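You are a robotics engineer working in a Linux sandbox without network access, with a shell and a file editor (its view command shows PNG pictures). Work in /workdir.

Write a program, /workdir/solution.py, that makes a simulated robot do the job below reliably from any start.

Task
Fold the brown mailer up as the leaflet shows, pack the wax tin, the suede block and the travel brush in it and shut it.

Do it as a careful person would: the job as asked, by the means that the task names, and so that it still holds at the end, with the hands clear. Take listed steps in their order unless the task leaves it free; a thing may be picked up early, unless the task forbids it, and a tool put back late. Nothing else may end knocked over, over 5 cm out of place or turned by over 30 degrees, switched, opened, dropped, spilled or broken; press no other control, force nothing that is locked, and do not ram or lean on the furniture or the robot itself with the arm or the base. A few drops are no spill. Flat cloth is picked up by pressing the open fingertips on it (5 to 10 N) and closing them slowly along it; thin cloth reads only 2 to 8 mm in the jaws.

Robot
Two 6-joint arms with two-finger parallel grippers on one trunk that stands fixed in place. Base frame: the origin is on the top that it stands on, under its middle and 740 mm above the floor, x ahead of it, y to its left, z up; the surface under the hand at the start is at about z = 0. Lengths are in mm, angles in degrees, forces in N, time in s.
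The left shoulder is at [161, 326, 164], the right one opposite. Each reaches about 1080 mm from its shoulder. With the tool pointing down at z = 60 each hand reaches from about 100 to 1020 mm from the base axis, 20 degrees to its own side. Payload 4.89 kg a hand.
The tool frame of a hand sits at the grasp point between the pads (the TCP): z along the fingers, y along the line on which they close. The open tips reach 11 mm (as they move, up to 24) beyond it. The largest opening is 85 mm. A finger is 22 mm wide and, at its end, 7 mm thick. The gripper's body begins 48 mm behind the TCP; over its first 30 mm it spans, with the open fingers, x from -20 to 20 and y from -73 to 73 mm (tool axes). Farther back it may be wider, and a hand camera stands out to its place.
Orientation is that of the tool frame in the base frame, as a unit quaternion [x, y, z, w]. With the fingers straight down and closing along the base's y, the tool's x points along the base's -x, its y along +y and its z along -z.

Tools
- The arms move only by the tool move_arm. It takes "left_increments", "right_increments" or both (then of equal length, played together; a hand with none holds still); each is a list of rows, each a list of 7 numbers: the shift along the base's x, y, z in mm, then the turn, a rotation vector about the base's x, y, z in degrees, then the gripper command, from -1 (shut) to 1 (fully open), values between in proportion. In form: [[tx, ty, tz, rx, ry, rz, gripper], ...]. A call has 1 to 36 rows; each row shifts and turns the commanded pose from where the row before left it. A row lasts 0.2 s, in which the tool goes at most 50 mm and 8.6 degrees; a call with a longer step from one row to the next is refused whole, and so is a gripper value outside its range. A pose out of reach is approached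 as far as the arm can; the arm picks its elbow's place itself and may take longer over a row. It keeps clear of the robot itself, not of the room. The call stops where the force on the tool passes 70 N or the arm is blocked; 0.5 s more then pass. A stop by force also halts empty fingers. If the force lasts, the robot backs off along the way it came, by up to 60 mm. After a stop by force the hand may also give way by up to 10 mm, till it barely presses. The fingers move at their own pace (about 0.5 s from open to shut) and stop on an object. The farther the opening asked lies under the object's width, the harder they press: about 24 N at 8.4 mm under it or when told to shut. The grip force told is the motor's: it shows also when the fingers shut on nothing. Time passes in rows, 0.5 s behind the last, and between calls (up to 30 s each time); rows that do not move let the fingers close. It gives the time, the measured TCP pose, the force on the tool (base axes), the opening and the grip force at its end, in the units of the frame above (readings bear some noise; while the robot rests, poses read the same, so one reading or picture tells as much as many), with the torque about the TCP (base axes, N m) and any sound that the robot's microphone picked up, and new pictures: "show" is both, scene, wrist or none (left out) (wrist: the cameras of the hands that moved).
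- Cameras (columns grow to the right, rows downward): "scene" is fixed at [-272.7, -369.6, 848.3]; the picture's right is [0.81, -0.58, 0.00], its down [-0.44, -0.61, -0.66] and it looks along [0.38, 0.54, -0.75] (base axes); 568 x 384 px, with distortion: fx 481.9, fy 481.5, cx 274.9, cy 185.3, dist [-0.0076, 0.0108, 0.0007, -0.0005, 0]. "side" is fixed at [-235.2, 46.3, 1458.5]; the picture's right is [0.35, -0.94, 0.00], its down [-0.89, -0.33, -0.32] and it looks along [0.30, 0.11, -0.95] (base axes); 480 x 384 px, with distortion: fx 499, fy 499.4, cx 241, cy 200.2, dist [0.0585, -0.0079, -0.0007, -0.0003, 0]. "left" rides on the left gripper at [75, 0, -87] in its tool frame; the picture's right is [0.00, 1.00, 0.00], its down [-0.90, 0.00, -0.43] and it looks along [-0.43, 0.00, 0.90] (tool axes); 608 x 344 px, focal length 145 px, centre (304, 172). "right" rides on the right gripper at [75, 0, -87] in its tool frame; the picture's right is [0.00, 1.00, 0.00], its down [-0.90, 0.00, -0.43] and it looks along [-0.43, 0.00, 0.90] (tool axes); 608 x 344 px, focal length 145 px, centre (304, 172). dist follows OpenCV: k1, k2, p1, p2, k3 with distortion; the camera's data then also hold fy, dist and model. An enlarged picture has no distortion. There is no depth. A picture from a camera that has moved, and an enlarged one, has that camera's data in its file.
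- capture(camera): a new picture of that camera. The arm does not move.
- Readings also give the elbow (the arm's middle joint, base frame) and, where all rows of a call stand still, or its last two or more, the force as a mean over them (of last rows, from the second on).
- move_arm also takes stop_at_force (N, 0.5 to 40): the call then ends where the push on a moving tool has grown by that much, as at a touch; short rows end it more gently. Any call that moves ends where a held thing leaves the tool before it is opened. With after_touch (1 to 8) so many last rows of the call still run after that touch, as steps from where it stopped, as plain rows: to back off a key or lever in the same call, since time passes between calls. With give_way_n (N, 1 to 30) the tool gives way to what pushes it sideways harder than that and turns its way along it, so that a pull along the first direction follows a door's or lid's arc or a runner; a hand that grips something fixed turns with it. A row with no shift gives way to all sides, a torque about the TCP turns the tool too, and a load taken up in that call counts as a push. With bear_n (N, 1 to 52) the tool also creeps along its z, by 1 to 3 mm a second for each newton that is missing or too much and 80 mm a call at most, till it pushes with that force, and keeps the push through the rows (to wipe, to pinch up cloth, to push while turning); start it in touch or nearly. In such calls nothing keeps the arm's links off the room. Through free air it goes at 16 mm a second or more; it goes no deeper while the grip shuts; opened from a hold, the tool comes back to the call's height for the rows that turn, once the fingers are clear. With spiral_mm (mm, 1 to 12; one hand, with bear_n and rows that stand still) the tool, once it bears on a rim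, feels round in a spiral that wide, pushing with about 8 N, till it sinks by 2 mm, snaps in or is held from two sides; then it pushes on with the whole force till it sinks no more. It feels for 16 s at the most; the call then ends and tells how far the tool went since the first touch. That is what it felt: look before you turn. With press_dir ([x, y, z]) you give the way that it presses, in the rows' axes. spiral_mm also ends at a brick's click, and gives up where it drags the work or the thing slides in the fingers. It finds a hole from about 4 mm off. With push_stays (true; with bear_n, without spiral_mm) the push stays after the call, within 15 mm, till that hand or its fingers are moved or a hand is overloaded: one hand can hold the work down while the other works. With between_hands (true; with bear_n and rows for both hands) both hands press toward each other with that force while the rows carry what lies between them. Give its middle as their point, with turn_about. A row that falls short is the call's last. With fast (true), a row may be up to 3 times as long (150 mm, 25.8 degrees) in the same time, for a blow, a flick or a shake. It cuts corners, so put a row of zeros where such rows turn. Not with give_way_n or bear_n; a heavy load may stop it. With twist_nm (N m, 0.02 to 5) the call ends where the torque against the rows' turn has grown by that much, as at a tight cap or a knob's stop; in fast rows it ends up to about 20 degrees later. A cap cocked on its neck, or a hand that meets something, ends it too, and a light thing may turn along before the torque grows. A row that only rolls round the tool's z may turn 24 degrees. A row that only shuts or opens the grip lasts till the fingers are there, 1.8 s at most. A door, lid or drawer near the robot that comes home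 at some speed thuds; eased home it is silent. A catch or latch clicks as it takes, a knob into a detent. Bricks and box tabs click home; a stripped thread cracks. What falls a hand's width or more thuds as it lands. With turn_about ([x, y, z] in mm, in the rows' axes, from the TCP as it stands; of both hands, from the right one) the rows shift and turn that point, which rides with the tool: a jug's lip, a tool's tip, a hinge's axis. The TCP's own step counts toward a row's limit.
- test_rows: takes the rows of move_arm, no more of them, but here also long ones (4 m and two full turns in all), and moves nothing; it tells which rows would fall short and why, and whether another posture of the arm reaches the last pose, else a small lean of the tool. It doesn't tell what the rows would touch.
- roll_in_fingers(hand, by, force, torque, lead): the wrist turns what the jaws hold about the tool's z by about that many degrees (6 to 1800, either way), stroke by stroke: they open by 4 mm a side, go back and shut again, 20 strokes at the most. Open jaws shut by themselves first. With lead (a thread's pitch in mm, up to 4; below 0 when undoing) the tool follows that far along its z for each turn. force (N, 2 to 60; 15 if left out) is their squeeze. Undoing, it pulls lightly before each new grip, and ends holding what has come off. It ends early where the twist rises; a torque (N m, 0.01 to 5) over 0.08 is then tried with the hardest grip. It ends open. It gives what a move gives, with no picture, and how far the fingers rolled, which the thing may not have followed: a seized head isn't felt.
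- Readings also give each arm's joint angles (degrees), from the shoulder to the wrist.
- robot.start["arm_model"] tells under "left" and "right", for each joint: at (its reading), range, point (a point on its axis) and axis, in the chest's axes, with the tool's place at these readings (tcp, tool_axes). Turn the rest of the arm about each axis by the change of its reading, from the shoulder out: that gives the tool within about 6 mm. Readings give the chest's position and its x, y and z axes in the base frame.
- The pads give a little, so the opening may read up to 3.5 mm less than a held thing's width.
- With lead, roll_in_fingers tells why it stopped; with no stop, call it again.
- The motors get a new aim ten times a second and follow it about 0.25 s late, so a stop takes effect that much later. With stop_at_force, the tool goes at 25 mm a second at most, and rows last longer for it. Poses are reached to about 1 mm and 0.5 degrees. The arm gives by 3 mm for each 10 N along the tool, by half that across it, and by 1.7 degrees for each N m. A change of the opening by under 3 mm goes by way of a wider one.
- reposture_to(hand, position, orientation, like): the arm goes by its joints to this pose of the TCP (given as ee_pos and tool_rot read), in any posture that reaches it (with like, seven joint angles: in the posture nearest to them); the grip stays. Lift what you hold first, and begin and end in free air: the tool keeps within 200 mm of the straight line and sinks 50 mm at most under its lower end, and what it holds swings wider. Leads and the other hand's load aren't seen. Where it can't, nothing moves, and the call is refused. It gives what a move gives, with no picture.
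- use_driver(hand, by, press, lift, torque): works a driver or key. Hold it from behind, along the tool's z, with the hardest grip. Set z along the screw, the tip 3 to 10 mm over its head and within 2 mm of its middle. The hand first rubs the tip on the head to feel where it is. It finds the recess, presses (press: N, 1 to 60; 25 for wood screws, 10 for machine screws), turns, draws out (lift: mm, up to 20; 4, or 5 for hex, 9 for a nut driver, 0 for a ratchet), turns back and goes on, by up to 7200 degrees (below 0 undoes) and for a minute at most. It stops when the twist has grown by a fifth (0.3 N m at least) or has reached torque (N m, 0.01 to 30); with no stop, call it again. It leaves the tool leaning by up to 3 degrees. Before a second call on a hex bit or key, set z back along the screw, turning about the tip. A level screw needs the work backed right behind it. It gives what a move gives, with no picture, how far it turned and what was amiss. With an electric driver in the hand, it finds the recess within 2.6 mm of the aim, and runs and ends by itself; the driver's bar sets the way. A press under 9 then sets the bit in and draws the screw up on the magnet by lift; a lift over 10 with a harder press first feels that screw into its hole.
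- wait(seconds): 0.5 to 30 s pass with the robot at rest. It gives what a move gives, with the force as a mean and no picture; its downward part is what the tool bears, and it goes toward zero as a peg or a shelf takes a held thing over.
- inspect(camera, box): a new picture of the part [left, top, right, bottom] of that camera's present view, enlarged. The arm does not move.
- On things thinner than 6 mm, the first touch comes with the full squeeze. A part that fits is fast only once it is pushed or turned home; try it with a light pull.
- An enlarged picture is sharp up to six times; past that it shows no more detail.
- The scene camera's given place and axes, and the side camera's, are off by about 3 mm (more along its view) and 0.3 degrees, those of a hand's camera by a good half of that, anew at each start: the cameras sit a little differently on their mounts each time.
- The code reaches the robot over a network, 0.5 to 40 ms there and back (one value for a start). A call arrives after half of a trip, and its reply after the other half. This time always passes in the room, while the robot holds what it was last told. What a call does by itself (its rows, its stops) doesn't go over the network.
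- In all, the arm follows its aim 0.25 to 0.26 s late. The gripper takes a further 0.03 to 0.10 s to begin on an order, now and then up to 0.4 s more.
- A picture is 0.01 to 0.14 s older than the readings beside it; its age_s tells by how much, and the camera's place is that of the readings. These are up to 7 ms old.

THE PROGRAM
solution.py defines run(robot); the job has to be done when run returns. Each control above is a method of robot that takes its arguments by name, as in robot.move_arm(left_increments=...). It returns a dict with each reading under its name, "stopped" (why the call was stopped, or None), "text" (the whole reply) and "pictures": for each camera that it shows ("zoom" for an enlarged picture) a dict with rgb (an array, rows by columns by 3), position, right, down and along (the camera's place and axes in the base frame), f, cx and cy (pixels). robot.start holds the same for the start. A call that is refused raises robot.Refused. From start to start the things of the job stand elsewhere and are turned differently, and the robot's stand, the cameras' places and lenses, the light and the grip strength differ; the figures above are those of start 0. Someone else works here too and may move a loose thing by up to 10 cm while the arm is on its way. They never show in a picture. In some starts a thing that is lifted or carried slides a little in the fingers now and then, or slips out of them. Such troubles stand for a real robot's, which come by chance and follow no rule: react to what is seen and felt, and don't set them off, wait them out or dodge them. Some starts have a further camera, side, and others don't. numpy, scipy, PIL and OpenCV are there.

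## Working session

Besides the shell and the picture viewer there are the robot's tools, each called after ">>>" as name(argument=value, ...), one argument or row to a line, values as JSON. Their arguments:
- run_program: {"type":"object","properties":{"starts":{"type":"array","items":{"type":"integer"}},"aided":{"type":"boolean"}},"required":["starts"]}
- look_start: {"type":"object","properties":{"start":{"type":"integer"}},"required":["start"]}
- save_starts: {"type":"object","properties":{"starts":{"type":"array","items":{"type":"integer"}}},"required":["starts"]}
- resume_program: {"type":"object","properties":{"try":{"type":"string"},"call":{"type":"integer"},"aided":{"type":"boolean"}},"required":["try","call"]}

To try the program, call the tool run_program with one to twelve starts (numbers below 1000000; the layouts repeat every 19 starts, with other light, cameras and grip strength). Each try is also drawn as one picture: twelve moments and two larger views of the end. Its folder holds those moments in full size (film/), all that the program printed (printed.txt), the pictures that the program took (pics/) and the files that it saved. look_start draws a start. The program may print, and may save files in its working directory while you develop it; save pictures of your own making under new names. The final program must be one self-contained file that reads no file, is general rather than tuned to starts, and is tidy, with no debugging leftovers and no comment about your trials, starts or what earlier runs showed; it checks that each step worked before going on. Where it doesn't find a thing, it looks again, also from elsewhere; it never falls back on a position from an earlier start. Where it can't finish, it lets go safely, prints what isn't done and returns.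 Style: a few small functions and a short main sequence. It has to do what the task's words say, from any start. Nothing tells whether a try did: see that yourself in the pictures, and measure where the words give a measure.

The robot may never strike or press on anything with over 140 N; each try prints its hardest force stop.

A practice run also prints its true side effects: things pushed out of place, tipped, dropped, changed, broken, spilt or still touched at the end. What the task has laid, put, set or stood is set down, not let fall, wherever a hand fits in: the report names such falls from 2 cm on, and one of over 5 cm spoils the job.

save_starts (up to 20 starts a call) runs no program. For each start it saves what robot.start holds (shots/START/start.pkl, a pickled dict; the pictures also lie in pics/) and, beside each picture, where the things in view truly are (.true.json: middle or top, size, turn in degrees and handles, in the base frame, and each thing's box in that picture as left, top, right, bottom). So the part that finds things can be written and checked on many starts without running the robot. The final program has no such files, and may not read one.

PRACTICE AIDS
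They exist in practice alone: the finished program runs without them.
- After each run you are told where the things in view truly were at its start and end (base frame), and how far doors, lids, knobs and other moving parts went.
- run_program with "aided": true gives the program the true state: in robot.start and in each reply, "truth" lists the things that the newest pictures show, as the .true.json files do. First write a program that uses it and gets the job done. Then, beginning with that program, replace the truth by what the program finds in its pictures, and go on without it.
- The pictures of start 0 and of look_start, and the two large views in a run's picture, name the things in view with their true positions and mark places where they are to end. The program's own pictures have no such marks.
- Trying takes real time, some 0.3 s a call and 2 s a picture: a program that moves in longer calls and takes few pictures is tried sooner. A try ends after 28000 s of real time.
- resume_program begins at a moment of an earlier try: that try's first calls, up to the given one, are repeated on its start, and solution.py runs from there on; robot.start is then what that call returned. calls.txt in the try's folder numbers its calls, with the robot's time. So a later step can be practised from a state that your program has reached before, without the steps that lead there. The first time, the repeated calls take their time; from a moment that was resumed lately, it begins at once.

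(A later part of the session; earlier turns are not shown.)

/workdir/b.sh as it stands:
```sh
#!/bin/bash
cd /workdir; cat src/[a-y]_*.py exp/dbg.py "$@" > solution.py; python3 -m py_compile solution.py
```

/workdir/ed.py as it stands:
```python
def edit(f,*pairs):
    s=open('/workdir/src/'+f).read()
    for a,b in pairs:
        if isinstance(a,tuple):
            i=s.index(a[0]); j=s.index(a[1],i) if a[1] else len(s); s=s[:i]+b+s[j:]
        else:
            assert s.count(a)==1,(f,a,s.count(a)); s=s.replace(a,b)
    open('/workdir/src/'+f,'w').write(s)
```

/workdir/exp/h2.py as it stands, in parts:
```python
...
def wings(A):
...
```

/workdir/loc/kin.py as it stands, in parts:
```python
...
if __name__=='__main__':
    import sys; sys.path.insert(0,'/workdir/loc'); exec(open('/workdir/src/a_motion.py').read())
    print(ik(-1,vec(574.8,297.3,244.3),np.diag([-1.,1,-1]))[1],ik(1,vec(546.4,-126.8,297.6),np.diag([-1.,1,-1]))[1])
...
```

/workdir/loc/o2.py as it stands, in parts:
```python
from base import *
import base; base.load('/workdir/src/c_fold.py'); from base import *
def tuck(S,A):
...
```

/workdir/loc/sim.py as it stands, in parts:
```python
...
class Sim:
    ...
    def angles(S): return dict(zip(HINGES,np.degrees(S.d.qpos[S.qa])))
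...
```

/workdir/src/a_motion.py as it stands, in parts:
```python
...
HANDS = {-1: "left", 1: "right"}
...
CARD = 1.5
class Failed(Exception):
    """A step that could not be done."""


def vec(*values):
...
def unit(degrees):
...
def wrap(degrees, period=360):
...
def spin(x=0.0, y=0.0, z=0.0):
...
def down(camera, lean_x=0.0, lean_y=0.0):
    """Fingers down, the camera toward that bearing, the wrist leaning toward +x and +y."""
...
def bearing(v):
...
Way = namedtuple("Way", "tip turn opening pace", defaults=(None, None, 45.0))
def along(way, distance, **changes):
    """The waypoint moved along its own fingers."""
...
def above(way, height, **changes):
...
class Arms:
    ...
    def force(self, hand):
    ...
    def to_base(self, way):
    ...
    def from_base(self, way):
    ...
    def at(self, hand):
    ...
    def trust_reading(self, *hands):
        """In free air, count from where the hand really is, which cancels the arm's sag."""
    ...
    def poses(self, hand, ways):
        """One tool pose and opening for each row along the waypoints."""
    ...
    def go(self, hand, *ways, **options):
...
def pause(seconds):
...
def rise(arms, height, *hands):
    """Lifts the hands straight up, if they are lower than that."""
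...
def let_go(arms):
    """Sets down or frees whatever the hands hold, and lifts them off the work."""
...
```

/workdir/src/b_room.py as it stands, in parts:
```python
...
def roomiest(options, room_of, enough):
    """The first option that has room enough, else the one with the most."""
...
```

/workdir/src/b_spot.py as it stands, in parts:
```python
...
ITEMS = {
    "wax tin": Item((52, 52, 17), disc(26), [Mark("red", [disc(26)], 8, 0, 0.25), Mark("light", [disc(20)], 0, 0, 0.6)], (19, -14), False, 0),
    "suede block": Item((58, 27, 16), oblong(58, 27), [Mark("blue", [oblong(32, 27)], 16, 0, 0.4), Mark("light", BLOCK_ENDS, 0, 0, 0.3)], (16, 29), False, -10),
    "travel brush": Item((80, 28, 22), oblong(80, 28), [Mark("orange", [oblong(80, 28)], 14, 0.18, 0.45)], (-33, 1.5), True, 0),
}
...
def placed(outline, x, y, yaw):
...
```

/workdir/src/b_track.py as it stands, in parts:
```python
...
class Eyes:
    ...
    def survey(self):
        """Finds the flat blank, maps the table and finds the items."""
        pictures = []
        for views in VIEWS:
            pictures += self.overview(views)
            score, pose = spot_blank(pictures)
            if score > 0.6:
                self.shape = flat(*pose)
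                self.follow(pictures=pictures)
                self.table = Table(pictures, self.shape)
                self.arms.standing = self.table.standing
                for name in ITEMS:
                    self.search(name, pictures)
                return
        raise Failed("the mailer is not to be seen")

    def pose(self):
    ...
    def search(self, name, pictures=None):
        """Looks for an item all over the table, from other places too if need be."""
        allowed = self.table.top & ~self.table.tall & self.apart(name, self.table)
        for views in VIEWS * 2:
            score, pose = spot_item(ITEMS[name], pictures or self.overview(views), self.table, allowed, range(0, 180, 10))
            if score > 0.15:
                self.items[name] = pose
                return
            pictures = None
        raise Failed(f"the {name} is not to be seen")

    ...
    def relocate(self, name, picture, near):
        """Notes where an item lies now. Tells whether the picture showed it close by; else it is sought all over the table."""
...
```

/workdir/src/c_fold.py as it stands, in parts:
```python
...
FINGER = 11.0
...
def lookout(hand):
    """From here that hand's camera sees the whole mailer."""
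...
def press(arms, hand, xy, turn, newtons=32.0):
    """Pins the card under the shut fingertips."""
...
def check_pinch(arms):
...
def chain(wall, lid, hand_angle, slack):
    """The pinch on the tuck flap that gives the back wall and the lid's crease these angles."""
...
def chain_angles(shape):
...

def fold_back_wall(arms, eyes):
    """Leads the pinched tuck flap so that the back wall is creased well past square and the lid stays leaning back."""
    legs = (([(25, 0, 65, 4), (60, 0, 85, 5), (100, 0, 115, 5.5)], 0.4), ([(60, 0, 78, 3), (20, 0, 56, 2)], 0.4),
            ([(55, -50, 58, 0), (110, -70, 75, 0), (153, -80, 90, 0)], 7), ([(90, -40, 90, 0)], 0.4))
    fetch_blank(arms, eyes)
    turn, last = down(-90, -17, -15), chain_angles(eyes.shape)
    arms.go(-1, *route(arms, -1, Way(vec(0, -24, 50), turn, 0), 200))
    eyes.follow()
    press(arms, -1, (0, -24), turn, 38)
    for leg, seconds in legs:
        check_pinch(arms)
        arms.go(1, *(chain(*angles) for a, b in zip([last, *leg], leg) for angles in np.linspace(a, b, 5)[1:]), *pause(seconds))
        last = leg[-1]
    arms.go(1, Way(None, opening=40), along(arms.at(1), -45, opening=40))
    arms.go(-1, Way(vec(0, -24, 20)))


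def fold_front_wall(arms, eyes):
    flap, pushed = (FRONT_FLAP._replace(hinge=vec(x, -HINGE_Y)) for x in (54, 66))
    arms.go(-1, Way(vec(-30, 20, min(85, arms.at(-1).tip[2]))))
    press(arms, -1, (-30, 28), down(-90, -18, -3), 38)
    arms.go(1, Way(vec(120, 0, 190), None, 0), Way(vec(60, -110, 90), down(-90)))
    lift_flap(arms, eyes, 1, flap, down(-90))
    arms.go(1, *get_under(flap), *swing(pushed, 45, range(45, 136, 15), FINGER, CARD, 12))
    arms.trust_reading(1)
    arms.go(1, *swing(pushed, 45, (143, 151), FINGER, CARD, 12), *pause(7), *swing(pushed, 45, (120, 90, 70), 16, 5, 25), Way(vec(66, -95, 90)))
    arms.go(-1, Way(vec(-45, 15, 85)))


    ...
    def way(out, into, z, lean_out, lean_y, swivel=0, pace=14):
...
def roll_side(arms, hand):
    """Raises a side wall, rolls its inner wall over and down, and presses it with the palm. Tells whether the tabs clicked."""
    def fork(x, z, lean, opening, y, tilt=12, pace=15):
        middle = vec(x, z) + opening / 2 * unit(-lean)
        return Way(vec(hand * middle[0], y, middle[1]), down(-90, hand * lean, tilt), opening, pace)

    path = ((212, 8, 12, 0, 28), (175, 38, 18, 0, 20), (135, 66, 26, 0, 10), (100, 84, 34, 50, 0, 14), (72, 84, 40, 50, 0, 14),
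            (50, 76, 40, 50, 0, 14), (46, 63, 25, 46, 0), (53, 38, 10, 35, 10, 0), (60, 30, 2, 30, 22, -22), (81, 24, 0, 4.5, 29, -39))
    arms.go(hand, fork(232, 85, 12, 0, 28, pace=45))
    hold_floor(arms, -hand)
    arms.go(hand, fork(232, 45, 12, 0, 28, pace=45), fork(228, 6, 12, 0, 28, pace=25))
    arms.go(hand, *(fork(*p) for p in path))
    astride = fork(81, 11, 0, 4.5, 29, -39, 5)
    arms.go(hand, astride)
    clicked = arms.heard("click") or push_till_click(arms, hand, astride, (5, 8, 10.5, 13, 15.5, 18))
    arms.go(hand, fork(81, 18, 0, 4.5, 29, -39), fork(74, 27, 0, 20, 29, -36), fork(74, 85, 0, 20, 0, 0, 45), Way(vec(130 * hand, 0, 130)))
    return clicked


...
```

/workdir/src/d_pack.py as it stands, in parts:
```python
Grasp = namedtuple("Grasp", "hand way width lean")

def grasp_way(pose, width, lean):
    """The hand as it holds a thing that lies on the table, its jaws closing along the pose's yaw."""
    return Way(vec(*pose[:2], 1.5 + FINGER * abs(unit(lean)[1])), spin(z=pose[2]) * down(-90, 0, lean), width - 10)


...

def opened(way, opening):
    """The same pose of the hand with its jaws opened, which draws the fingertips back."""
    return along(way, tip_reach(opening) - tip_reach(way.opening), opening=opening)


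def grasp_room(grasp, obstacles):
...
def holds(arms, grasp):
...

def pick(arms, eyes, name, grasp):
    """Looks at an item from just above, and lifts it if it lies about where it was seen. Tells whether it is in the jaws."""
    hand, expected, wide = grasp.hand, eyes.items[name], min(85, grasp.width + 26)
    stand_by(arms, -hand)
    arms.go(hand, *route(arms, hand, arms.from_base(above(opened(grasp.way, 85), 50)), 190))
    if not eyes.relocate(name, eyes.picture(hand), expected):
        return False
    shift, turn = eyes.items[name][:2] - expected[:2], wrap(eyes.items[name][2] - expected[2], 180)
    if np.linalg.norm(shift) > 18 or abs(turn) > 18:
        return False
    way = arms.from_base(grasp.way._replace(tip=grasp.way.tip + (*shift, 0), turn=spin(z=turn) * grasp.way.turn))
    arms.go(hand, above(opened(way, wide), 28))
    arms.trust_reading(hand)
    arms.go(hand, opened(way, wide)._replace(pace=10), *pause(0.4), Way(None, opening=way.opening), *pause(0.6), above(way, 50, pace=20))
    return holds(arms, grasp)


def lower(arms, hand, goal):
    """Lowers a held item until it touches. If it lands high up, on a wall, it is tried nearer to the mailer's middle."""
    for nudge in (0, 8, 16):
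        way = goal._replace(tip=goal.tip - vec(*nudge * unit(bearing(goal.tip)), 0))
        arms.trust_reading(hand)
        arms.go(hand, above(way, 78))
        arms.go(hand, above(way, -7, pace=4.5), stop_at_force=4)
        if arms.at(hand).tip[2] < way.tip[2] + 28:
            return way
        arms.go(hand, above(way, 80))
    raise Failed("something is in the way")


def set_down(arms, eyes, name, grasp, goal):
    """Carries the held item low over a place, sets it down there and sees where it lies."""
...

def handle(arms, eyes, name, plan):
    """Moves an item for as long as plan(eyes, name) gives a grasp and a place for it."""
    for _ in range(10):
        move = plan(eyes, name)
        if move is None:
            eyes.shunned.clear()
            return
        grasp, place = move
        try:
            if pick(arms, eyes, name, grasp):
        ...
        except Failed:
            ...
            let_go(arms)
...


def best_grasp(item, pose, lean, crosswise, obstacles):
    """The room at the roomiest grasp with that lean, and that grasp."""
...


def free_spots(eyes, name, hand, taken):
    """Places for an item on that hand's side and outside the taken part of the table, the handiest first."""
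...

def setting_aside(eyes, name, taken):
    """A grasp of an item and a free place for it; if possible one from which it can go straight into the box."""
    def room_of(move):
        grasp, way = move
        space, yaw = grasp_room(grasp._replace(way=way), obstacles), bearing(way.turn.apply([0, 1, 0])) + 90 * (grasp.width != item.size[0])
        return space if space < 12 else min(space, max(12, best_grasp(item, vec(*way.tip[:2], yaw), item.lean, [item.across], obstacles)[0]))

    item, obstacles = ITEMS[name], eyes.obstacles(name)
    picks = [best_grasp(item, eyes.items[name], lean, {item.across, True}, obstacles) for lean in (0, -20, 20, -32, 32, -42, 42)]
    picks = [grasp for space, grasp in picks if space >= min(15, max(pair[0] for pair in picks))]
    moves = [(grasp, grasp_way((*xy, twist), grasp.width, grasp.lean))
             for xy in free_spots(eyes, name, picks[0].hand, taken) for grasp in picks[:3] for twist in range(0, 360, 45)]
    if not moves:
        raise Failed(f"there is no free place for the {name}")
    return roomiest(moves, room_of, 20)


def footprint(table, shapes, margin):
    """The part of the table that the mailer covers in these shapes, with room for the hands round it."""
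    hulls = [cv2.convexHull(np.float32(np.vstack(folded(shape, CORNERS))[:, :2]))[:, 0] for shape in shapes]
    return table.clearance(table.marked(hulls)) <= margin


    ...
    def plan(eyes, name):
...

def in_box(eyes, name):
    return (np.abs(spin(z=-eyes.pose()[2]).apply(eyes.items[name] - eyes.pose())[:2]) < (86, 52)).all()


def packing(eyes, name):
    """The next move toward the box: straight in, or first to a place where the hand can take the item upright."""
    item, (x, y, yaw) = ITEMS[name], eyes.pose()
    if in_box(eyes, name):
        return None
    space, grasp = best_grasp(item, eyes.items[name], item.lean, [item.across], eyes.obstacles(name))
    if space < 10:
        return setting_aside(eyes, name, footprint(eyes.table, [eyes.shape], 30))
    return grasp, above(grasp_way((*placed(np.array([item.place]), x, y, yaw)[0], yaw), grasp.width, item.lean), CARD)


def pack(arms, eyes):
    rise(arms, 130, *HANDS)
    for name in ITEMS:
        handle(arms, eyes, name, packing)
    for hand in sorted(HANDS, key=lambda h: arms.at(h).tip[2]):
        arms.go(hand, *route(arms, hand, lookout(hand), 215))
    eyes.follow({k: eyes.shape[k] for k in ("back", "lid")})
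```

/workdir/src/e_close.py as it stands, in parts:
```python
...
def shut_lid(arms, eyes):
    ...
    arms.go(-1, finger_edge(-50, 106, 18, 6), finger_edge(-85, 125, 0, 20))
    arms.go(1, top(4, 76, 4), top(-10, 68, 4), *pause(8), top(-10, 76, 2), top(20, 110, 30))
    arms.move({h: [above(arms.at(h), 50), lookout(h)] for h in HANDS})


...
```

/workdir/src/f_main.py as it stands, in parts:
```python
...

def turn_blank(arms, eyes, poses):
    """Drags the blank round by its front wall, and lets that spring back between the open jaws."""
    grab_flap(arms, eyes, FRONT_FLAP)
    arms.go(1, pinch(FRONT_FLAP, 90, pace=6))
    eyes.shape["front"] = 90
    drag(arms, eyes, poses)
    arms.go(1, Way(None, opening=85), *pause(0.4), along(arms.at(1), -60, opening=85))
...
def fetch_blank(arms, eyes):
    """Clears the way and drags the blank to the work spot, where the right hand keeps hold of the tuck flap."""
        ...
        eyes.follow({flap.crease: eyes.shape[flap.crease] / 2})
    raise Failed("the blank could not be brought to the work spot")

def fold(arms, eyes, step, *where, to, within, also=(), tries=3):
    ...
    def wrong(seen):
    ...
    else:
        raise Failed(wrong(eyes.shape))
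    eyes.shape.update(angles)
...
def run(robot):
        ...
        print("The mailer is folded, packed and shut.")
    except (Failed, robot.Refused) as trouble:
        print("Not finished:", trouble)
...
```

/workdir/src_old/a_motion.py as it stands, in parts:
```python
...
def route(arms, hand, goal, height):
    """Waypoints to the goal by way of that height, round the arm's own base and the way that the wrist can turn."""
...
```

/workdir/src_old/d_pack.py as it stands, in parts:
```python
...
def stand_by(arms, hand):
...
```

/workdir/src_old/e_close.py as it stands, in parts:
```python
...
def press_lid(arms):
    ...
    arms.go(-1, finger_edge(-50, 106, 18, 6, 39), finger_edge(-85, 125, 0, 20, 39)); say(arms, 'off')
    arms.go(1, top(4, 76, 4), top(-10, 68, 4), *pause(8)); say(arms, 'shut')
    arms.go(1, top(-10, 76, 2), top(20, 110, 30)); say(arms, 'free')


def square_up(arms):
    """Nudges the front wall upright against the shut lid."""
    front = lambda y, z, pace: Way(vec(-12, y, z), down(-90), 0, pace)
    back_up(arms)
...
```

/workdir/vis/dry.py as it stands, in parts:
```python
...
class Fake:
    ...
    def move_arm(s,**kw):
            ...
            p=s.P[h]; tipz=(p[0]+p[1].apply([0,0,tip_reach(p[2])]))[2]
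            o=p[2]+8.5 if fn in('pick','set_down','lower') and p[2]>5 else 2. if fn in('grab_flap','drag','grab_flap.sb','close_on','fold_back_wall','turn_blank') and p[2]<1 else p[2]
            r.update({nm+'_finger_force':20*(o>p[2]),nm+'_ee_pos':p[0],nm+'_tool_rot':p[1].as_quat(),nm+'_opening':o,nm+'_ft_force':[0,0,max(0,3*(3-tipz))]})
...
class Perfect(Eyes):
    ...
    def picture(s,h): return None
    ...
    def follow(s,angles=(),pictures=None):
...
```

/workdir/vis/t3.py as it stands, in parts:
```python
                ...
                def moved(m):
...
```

```bash
cd /workdir; python3 - <<'E'
from ed import edit
edit('a_motion.py',('''    """A step that could not be done."""
''','''    """A step that went wrong and may be tried again."""


class GivenUp(Exception):
    """The job cannot be finished."""
'''))
edit('c_fold.py',
(('def fold_back_wall','def fold_front_wall'),'''def pull_taut(arms, angles, slipped):
    """Draws back the hand until the straight chain pulls lightly on it. Tells how far out on the tuck flap the pinch has slipped."""
    for _ in range(6):
        if -arms.force(1)[1:] @ unit(angles[0]) > 2:
            break
        slipped += 2
        arms.go(1, along(chain(*angles), -slipped))
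    return slipped


def fold_back_wall(arms, eyes):
    """Leads the pinched tuck flap so that the back wall is creased well past square and the lid stays leaning back."""
    legs = (([(25, 0, 65, 4), (60, 0, 85, 5), (100, 0, 115, 5.5)], 0.4), ([(60, 0, 78, 3), (20, 0, 56, 2)], 0.4),
            ([(55, -50, 58, 0), (110, -70, 75, 0), (153, -80, 90, 0)], 7), ([(90, -40, 90, 0)], 0.4))
    fetch_blank(arms, eyes)
    turn, last, slipped = down(-90, -17, -15), chain_angles(eyes.shape), 0
    arms.go(-1, *route(arms, -1, Way(vec(0, -24, 50), turn, 0), 200))
    eyes.follow()
    press(arms, -1, (0, -24), turn, 38)
    for leg, seconds in legs:
        check_pinch(arms)
        arms.go(1, *(along(chain(*angles), -slipped) for a, b in zip([last, *leg], leg) for angles in np.linspace(a, b, 5)[1:]), *pause(seconds))
        last = leg[-1]
        if last[1] == 0:
            slipped = pull_taut(arms, last, slipped)
    arms.go(1, Way(None, opening=40), along(arms.at(1), -45, opening=40), Way(vec(120, 0, 190), opening=0))
    arms.go(-1, Way(vec(0, -24, 20)))


'''),
("""    arms.go(hand, fork(81, 18, 0, 4.5, 29, -39), fork(74, 27, 0, 20, 29, -36), fork(74, 85, 0, 20, 0, 0, 45), Way(vec(130 * hand, 0, 130)))
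""","""    arms.go(hand, fork(81, 16, 0, 4.5, 29, -39), fork(74, 19, 0, 20, 29, -39), *pause(0.8), fork(74, 27, 0, 20, 29, -36),
            fork(74, 85, 0, 20, 0, 0, 45), Way(vec(130 * hand, 0, 130)))
"""))
edit('d_pack.py',
(('def grasp_way','def opened'),'''def moved(grasp, x, y, yaw):
    """The hand with that grasp at another place, its jaws closing along that yaw."""
    return Way(vec(x, y, grasp.way.tip[2]), spin(z=yaw) * down(-90, 0, grasp.lean), grasp.width - 10)


def grasps(item, pose, lean, crosswise, askew=0):
    """The ways to take an item with that lean, along or across it. One taken a little askew turns as the jaws close."""
    hand, round_one = (1 if pose[1] < 0 else -1), item.size[0] == item.size[1]
    height = Way(vec(0, 0, max(item.size[2] - 12, 1.5 + FINGER * abs(unit(lean)[1])) if not lean or item.size[2] < 20 else 1.5 + FINGER * abs(unit(lean)[1])))
    plain = [(Grasp(hand, height, item.size[across], lean), twist) for across in crosswise for twist in range(90 * across, 360, 30 if round_one else 180)]
    return [grasp._replace(way=moved(grasp, *pose + (0, 0, twist + askew))) for grasp, twist in plain]


'''))
E
sed -n 1,22p src/d_pack.py
```

```text
Grasp = namedtuple("Grasp", "hand way width lean")


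def moved(grasp, x, y, yaw):
    """The hand with that grasp at another place, its jaws closing along that yaw."""
    return Way(vec(x, y, grasp.way.tip[2]), spin(z=yaw) * down(-90, 0, grasp.lean), grasp.width - 10)


def grasps(item, pose, lean, crosswise, askew=0):
    """The ways to take an item with that lean, along or across it. One taken a little askew turns as the jaws close."""
    hand, round_one = (1 if pose[1] < 0 else -1), item.size[0] == item.size[1]
    height = Way(vec(0, 0, max(item.size[2] - 12, 1.5 + FINGER * abs(unit(lean)[1])) if not lean or item.size[2] < 20 else 1.5 + FINGER * abs(unit(lean)[1])))
    plain = [(Grasp(hand, height, item.size[across], lean), twist) for across in crosswise for twist in range(90 * across, 360, 30 if round_one else 180)]
    return [grasp._replace(way=moved(grasp, *pose + (0, 0, twist + askew))) for grasp, twist in plain]


def opened(way, opening):
    """The same pose of the hand with its jaws opened, which draws the fingertips back."""
    return along(way, tip_reach(opening) - tip_reach(way.opening), opening=opening)
```

```bash
cd /workdir; python3 - <<'E'
from ed import edit
edit('d_pack.py',
(('def moved','def opened'),'''def grasp_way(item, pose, width, lean):
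    """The hand as it holds an item on the table, its jaws closing along the pose's yaw. Leaning, it grips as deep as it can."""
    height = 1.5 + FINGER * abs(unit(lean)[1]) if lean else item.size[2] - 12
    return Way(vec(*pose[:2], height), spin(z=pose[2]) * down(-90, 0, lean), width - 10)


def grasps(item, pose, lean, crosswise):
    hand, round_one = (1 if pose[1] < 0 else -1), item.size[0] == item.size[1]
    return [Grasp(hand, grasp_way(item, pose + (0, 0, twist), item.size[across], lean), item.size[across], lean)
            for across in crosswise for twist in range(90 * across, 360, 30 if round_one else 180)]


'''),
(('def pick','def lower'),'''def pick(arms, eyes, name, grasp):
    """Looks at an item from just above, and lifts it if the grasp still suits it. Tells whether it is in the jaws."""
    hand, expected, obstacles = grasp.hand, eyes.items[name], eyes.obstacles(name)
    stand_by(arms, -hand)
    arms.go(hand, *route(arms, hand, arms.from_base(above(opened(grasp.way, 85), 50)), 190))
    if not eyes.relocate(name, eyes.picture(hand), expected):
        return False
    shift, turn = eyes.items[name][:2] - expected[:2], wrap(eyes.items[name][2] - expected[2], 180)
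    way = grasp.way._replace(tip=grasp.way.tip + (*shift, 0), turn=spin(z=turn) * grasp.way.turn)
    if np.linalg.norm(shift) > 18 or abs(turn) > 18 or grasp_room(grasp._replace(way=way), obstacles) < min(8, grasp_room(grasp, obstacles) - 4):
        return False
    way, wide = arms.from_base(way), grasp.width + (8 if in_box(eyes, name) else 26)
    arms.go(hand, above(opened(way, wide), 28))
    arms.trust_reading(hand)
    arms.go(hand, opened(way, wide)._replace(pace=10), *pause(0.4), Way(None, opening=way.opening), *pause(0.6), above(way, 50, pace=20))
    return holds(arms, grasp)


'''),
(('def handle','def best_grasp'),'''def transfer(arms, eyes, name, grasp, place):
    """Tries once to bring an item to a place. Where the arm gets stuck, later plans keep away."""
    try:
        if pick(arms, eyes, name, grasp):
            set_down(arms, eyes, name, grasp, arms.from_base(place))
    except Failed:
        eyes.shunned.append((*along(arms.to_base(arms.at(grasp.hand)), -200).tip, 0))
        let_go(arms)


def handle(arms, eyes, name, plan):
    """Moves an item for as long as plan(eyes, name) gives a grasp and a place for it."""
    for _ in range(10):
        move = plan(eyes, name)
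        if move is None:
            eyes.shunned.clear()
            return
        transfer(arms, eyes, name, *move)
    raise GivenUp(f"the {name} could not be moved")


'''),
(('def setting_aside','def footprint'),'''def setting_aside(eyes, name, taken):
    """A grasp of an item and a free place for it; if possible one from which it can go straight into the box."""
    def room_of(move):
        grasp, way = move
        space, yaw = grasp_room(grasp._replace(way=way), obstacles), bearing(way.turn.apply([0, 1, 0])) + 90 * (grasp.width != item.size[0])
        return space if space < 12 else min(space, max(12, best_grasp(item, vec(*way.tip[:2], yaw), item.lean, [item.across], obstacles)[0]))

    item, obstacles = ITEMS[name], eyes.obstacles(name)
    # An item that is taken a little askew turns into line as the jaws close.
    picks = [best_grasp(item, eyes.items[name] + (0, 0, askew), lean, {item.across, True}, obstacles)
             for askew in (0, -15, 15) for lean in (0, -20, 20, -32, 32, -42, 42, -50, 50)]
    picks = [grasp for space, grasp in picks if space >= min(20, max(pair[0] for pair in picks))]
    moves = [(grasp, grasp_way(item, (*xy, twist), grasp.width, grasp.lean))
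             for xy in free_spots(eyes, name, picks[0].hand, taken) for grasp in picks[:3] for twist in range(0, 360, 45)]
    if not moves:
        raise GivenUp(f"there is no free place for the {name}")
    return roomiest(moves, room_of, 20)


'''),
(('def in_box','    for hand in sorted(HANDS'),'''def in_box(eyes, name):
    return (np.abs(spin(z=-eyes.pose()[2]).apply(eyes.items[name] - eyes.pose())[:2]) < (86, 52)).all()


def clear_of_flaps(eyes, name):
    """Whether an item in the box leaves room along the walls for the tuck flap and the wings."""
    x, y = placed(placed(ITEMS[name].outline, *eyes.items[name]) - eyes.pose()[:2], 0, 0, -eyes.pose()[2]).T
    return y.min() > -43 and np.abs(x).max() < 75


def place_in_box(eyes, item):
    xy = placed(np.array([item.place]), *eyes.pose())[0]
    return above(grasp_way(item, (*xy, eyes.pose()[2]), item.size[item.across], item.lean), CARD)


def packing(eyes, name):
    """The next move toward the box: straight in, or first to a place where the hand can take the item upright."""
    if in_box(eyes, name):
        return None
    item = ITEMS[name]
    space, grasp = best_grasp(item, eyes.items[name], item.lean, [item.across], eyes.obstacles(name))
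    return (grasp, place_in_box(eyes, item)) if space >= 10 else setting_aside(eyes, name, footprint(eyes.table, [eyes.shape], 30))


def repacking(eyes, name):
    """The move that takes an item up inside the box and puts it right."""
    item, place = ITEMS[name], place_in_box(eyes, ITEMS[name])
    grasp = min(grasps(item, eyes.items[name], item.lean, [item.across]), key=lambda g: (g.way.turn * place.turn.inv()).magnitude())
    return grasp._replace(way=above(grasp.way, CARD)), place


def pack(arms, eyes):
    rise(arms, 130, *HANDS)
    for name in ITEMS:
        handle(arms, eyes, name, packing)
        for _ in range(2):
            if not clear_of_flaps(eyes, name):
                transfer(arms, eyes, name, *repacking(eyes, name))
                handle(arms, eyes, name, packing)
'''))
edit('b_spot.py',("(19, -14), False","(19, -12), False"),("(16, 29), False","(16, 30.5), False"),("(-33, 1.5), True","(-32, 3.5), True"))
edit('b_track.py',('raise Failed("the mailer is not','raise GivenUp("the mailer is not'),('raise Failed(f"the {name} is not','raise GivenUp(f"the {name} is not'))
edit('e_close.py',("""    arms.go(1, top(4, 76, 4), top(-10, 68, 4), *pause(8), top(-10, 76, 2), top(20, 110, 30))
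    arms.move({h: [above(arms.at(h), 50), lookout(h)] for h in HANDS})
""","""    arms.go(1, top(4, 76, 4), top(-10, 68, 4), *pause(8))
    resisted = arms.force(1)[2] > 12
    arms.go(1, top(-10, 76, 2), top(20, 110, 30))
    arms.move({h: [above(arms.at(h), 50), lookout(h)] for h in HANDS})
    if resisted:
        raise GivenUp("something in the box keeps the lid from going down")
"""))
edit('f_main.py',('''def turn_blank(''','''def slide_blank(arms, eyes, toward):
    """Slides the blank some way toward a place, under the right hand's open fingertips."""
    touch = Way(vec(0, -30, CARD), down(-90), 85)
    shift = 110 * unit(bearing(toward - eyes.pose()))
    end = arms.from_base(arms.to_base(touch)._replace(tip=arms.to_base(touch).tip + (*shift, 0)))
    stand_by(arms, -1)
    arms.go(1, *route(arms, 1, above(touch, 6), 90))
    arms.trust_reading(1)
    arms.go(1, above(touch, -4, pace=4), above(end, -4, pace=10), above(end, 90))
    eyes.shape.update(zip("xy", eyes.pose()[:2] + 0.7 * shift))
    eyes.follow()


def turn_blank('''),
('''    """Drags the blank round by its front wall, and lets that spring back between the open jaws."""
''','''    """Drags the blank round by its front wall, and lets that spring back between the open jaws.
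    One that lies too near the robot for both hands is only slid out."""
    if eyes.pose()[0] < 90:
        return slide_blank(arms, eyes, poses[5])
'''),
("    for _ in range(6):\n        ways","    for _ in range(8):\n        ways"),
('raise Failed("the blank could not','raise GivenUp("the blank could not'),
("raise Failed(wrong(eyes.shape))","raise GivenUp(wrong(eyes.shape))"),
("except (Failed, robot.Refused)","except (Failed, GivenUp, robot.Refused)"))
E
cd vis; sed -i "s/o=p\[2\]+8.5 if fn in('pick','set_down','lower')/o=p[2]+8.5 if fn in('pick','set_down','lower')/; s/'fold_back_wall','turn_blank')/'fold_back_wall','turn_blank','pull_taut')/" dry.py; time python3 dry.py all 2>&1 | cut -c1-330
```

```text
0 t531 c9 tin0/24>340,-280 block-20/56>360,260 brush0/90>440,-240 tin0/49 block-10/30 brush0/80  ! 
1 t535 c12 block-42/32>340,280 brush-20/34>340,-300 tin50/38>260,-200 tin0/36 block-10/29 brush0/45  ! 
2 t536 c12 brush0/31>340,-300 tin-32/30>380,-200 tin0/25 block-32/41>300,240 block-10/30 brush0/45  ! 
3 t543 c10 block20/56>340,260 brush0/59>340,-300 tin-32/37>280,-200 tin0/32 block-10/44 brush0/45  ! 
4 t554 c11 tin0/75>340,-280 block-20/29>280,360 brush-20/20>440,-240 tin0/49 block-10/17 brush0/80  ! 
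5 t530 c10 tin0/48>340,-280 block-20/28>380,300 brush0/90>440,-240 tin0/49 block-10/29 brush0/80  ! 
6 t541 c10 tin0/62>340,-280 tin0/49 block50/33>300,240 block-10/42 brush-32/39>300,-240 brush0/31  ! 
7 t563 c15 tin-20/56>340,-280 block-42/32>360,520 brush-20/22>440,-240 tin0/49 block-10/36 brush0/80  ! set_down:lmast=-1 fold_wing:lleaf=-7
8 t525 c17 tin-32/33>420,-240 block0/84>320,260 tin0/72 block-10/23 brush0/48  ! 
9 t551 c14 tin-20/67>340,-280 brush-32/45>440,-240 tin0/49 block50/19>280,220 block-10/20 brush0/80  ! fold_wing:lleaf=-1
10 t551 c13 tin-20/48>340,-280 tin0/49 block50/29>280,260 block-10/21 brush20/32>300,-240 brush0/31  ! 
11 t645 c18 brush-20/28>260,340 tin-32/23>260,180 tin0/49 block-20/26>260,-220 block-10/26 brush-20/48>260,200 brush0/32  ! 
12 t553 c19 block-20/27>280,620 brush0/43>340,-300 tin-32/39>280,-200 tin0/32 block-10/30 brush0/45  ! grab_flap:lleaf=-0
13 t545 c11 tin0/52>360,-320 block-20/49>320,260 brush32/30>460,-260 tin0/52 block-10/20 brush0/90  ! 
14 t614 c15 block-20/27>260,-640 tin-32/26>260,180 tin0/49 block-10/44 brush50/39>260,200 brush0/32  ! 
15 t647 c18 tin0/81>260,640 brush-20/32>260,340 tin0/36 block-20/32>240,-200 block-10/20 brush-20/48>260,200 brush0/32  ! 
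16 t704 c18 tin-20/40>220,320 block50/21>220,-640 brush50/34>220,440 tin-20/35>220,160 tin0/43 block-10/29 brush-32/26>220,180 brush0/32  ! 
17 t516 c10 tin-42/32>280,-200 tin0/32 block-10/15 brush0/25  ! sweep_ear:lleaf=-4
18 t547 c12 brush0/90>340,-300 tin-32/39>280,-200 tin0/32 block-42/29>260,240 block-10/13 brush0/45  ! 
real	2m11.432s
user	3m58.135s
sys	0m5.964s
```

```bash
cd /workdir; ./b.sh; df -h /workdir | tail -1
```

```text
/dev/vda        252G  3.0G   79G   4% /
```

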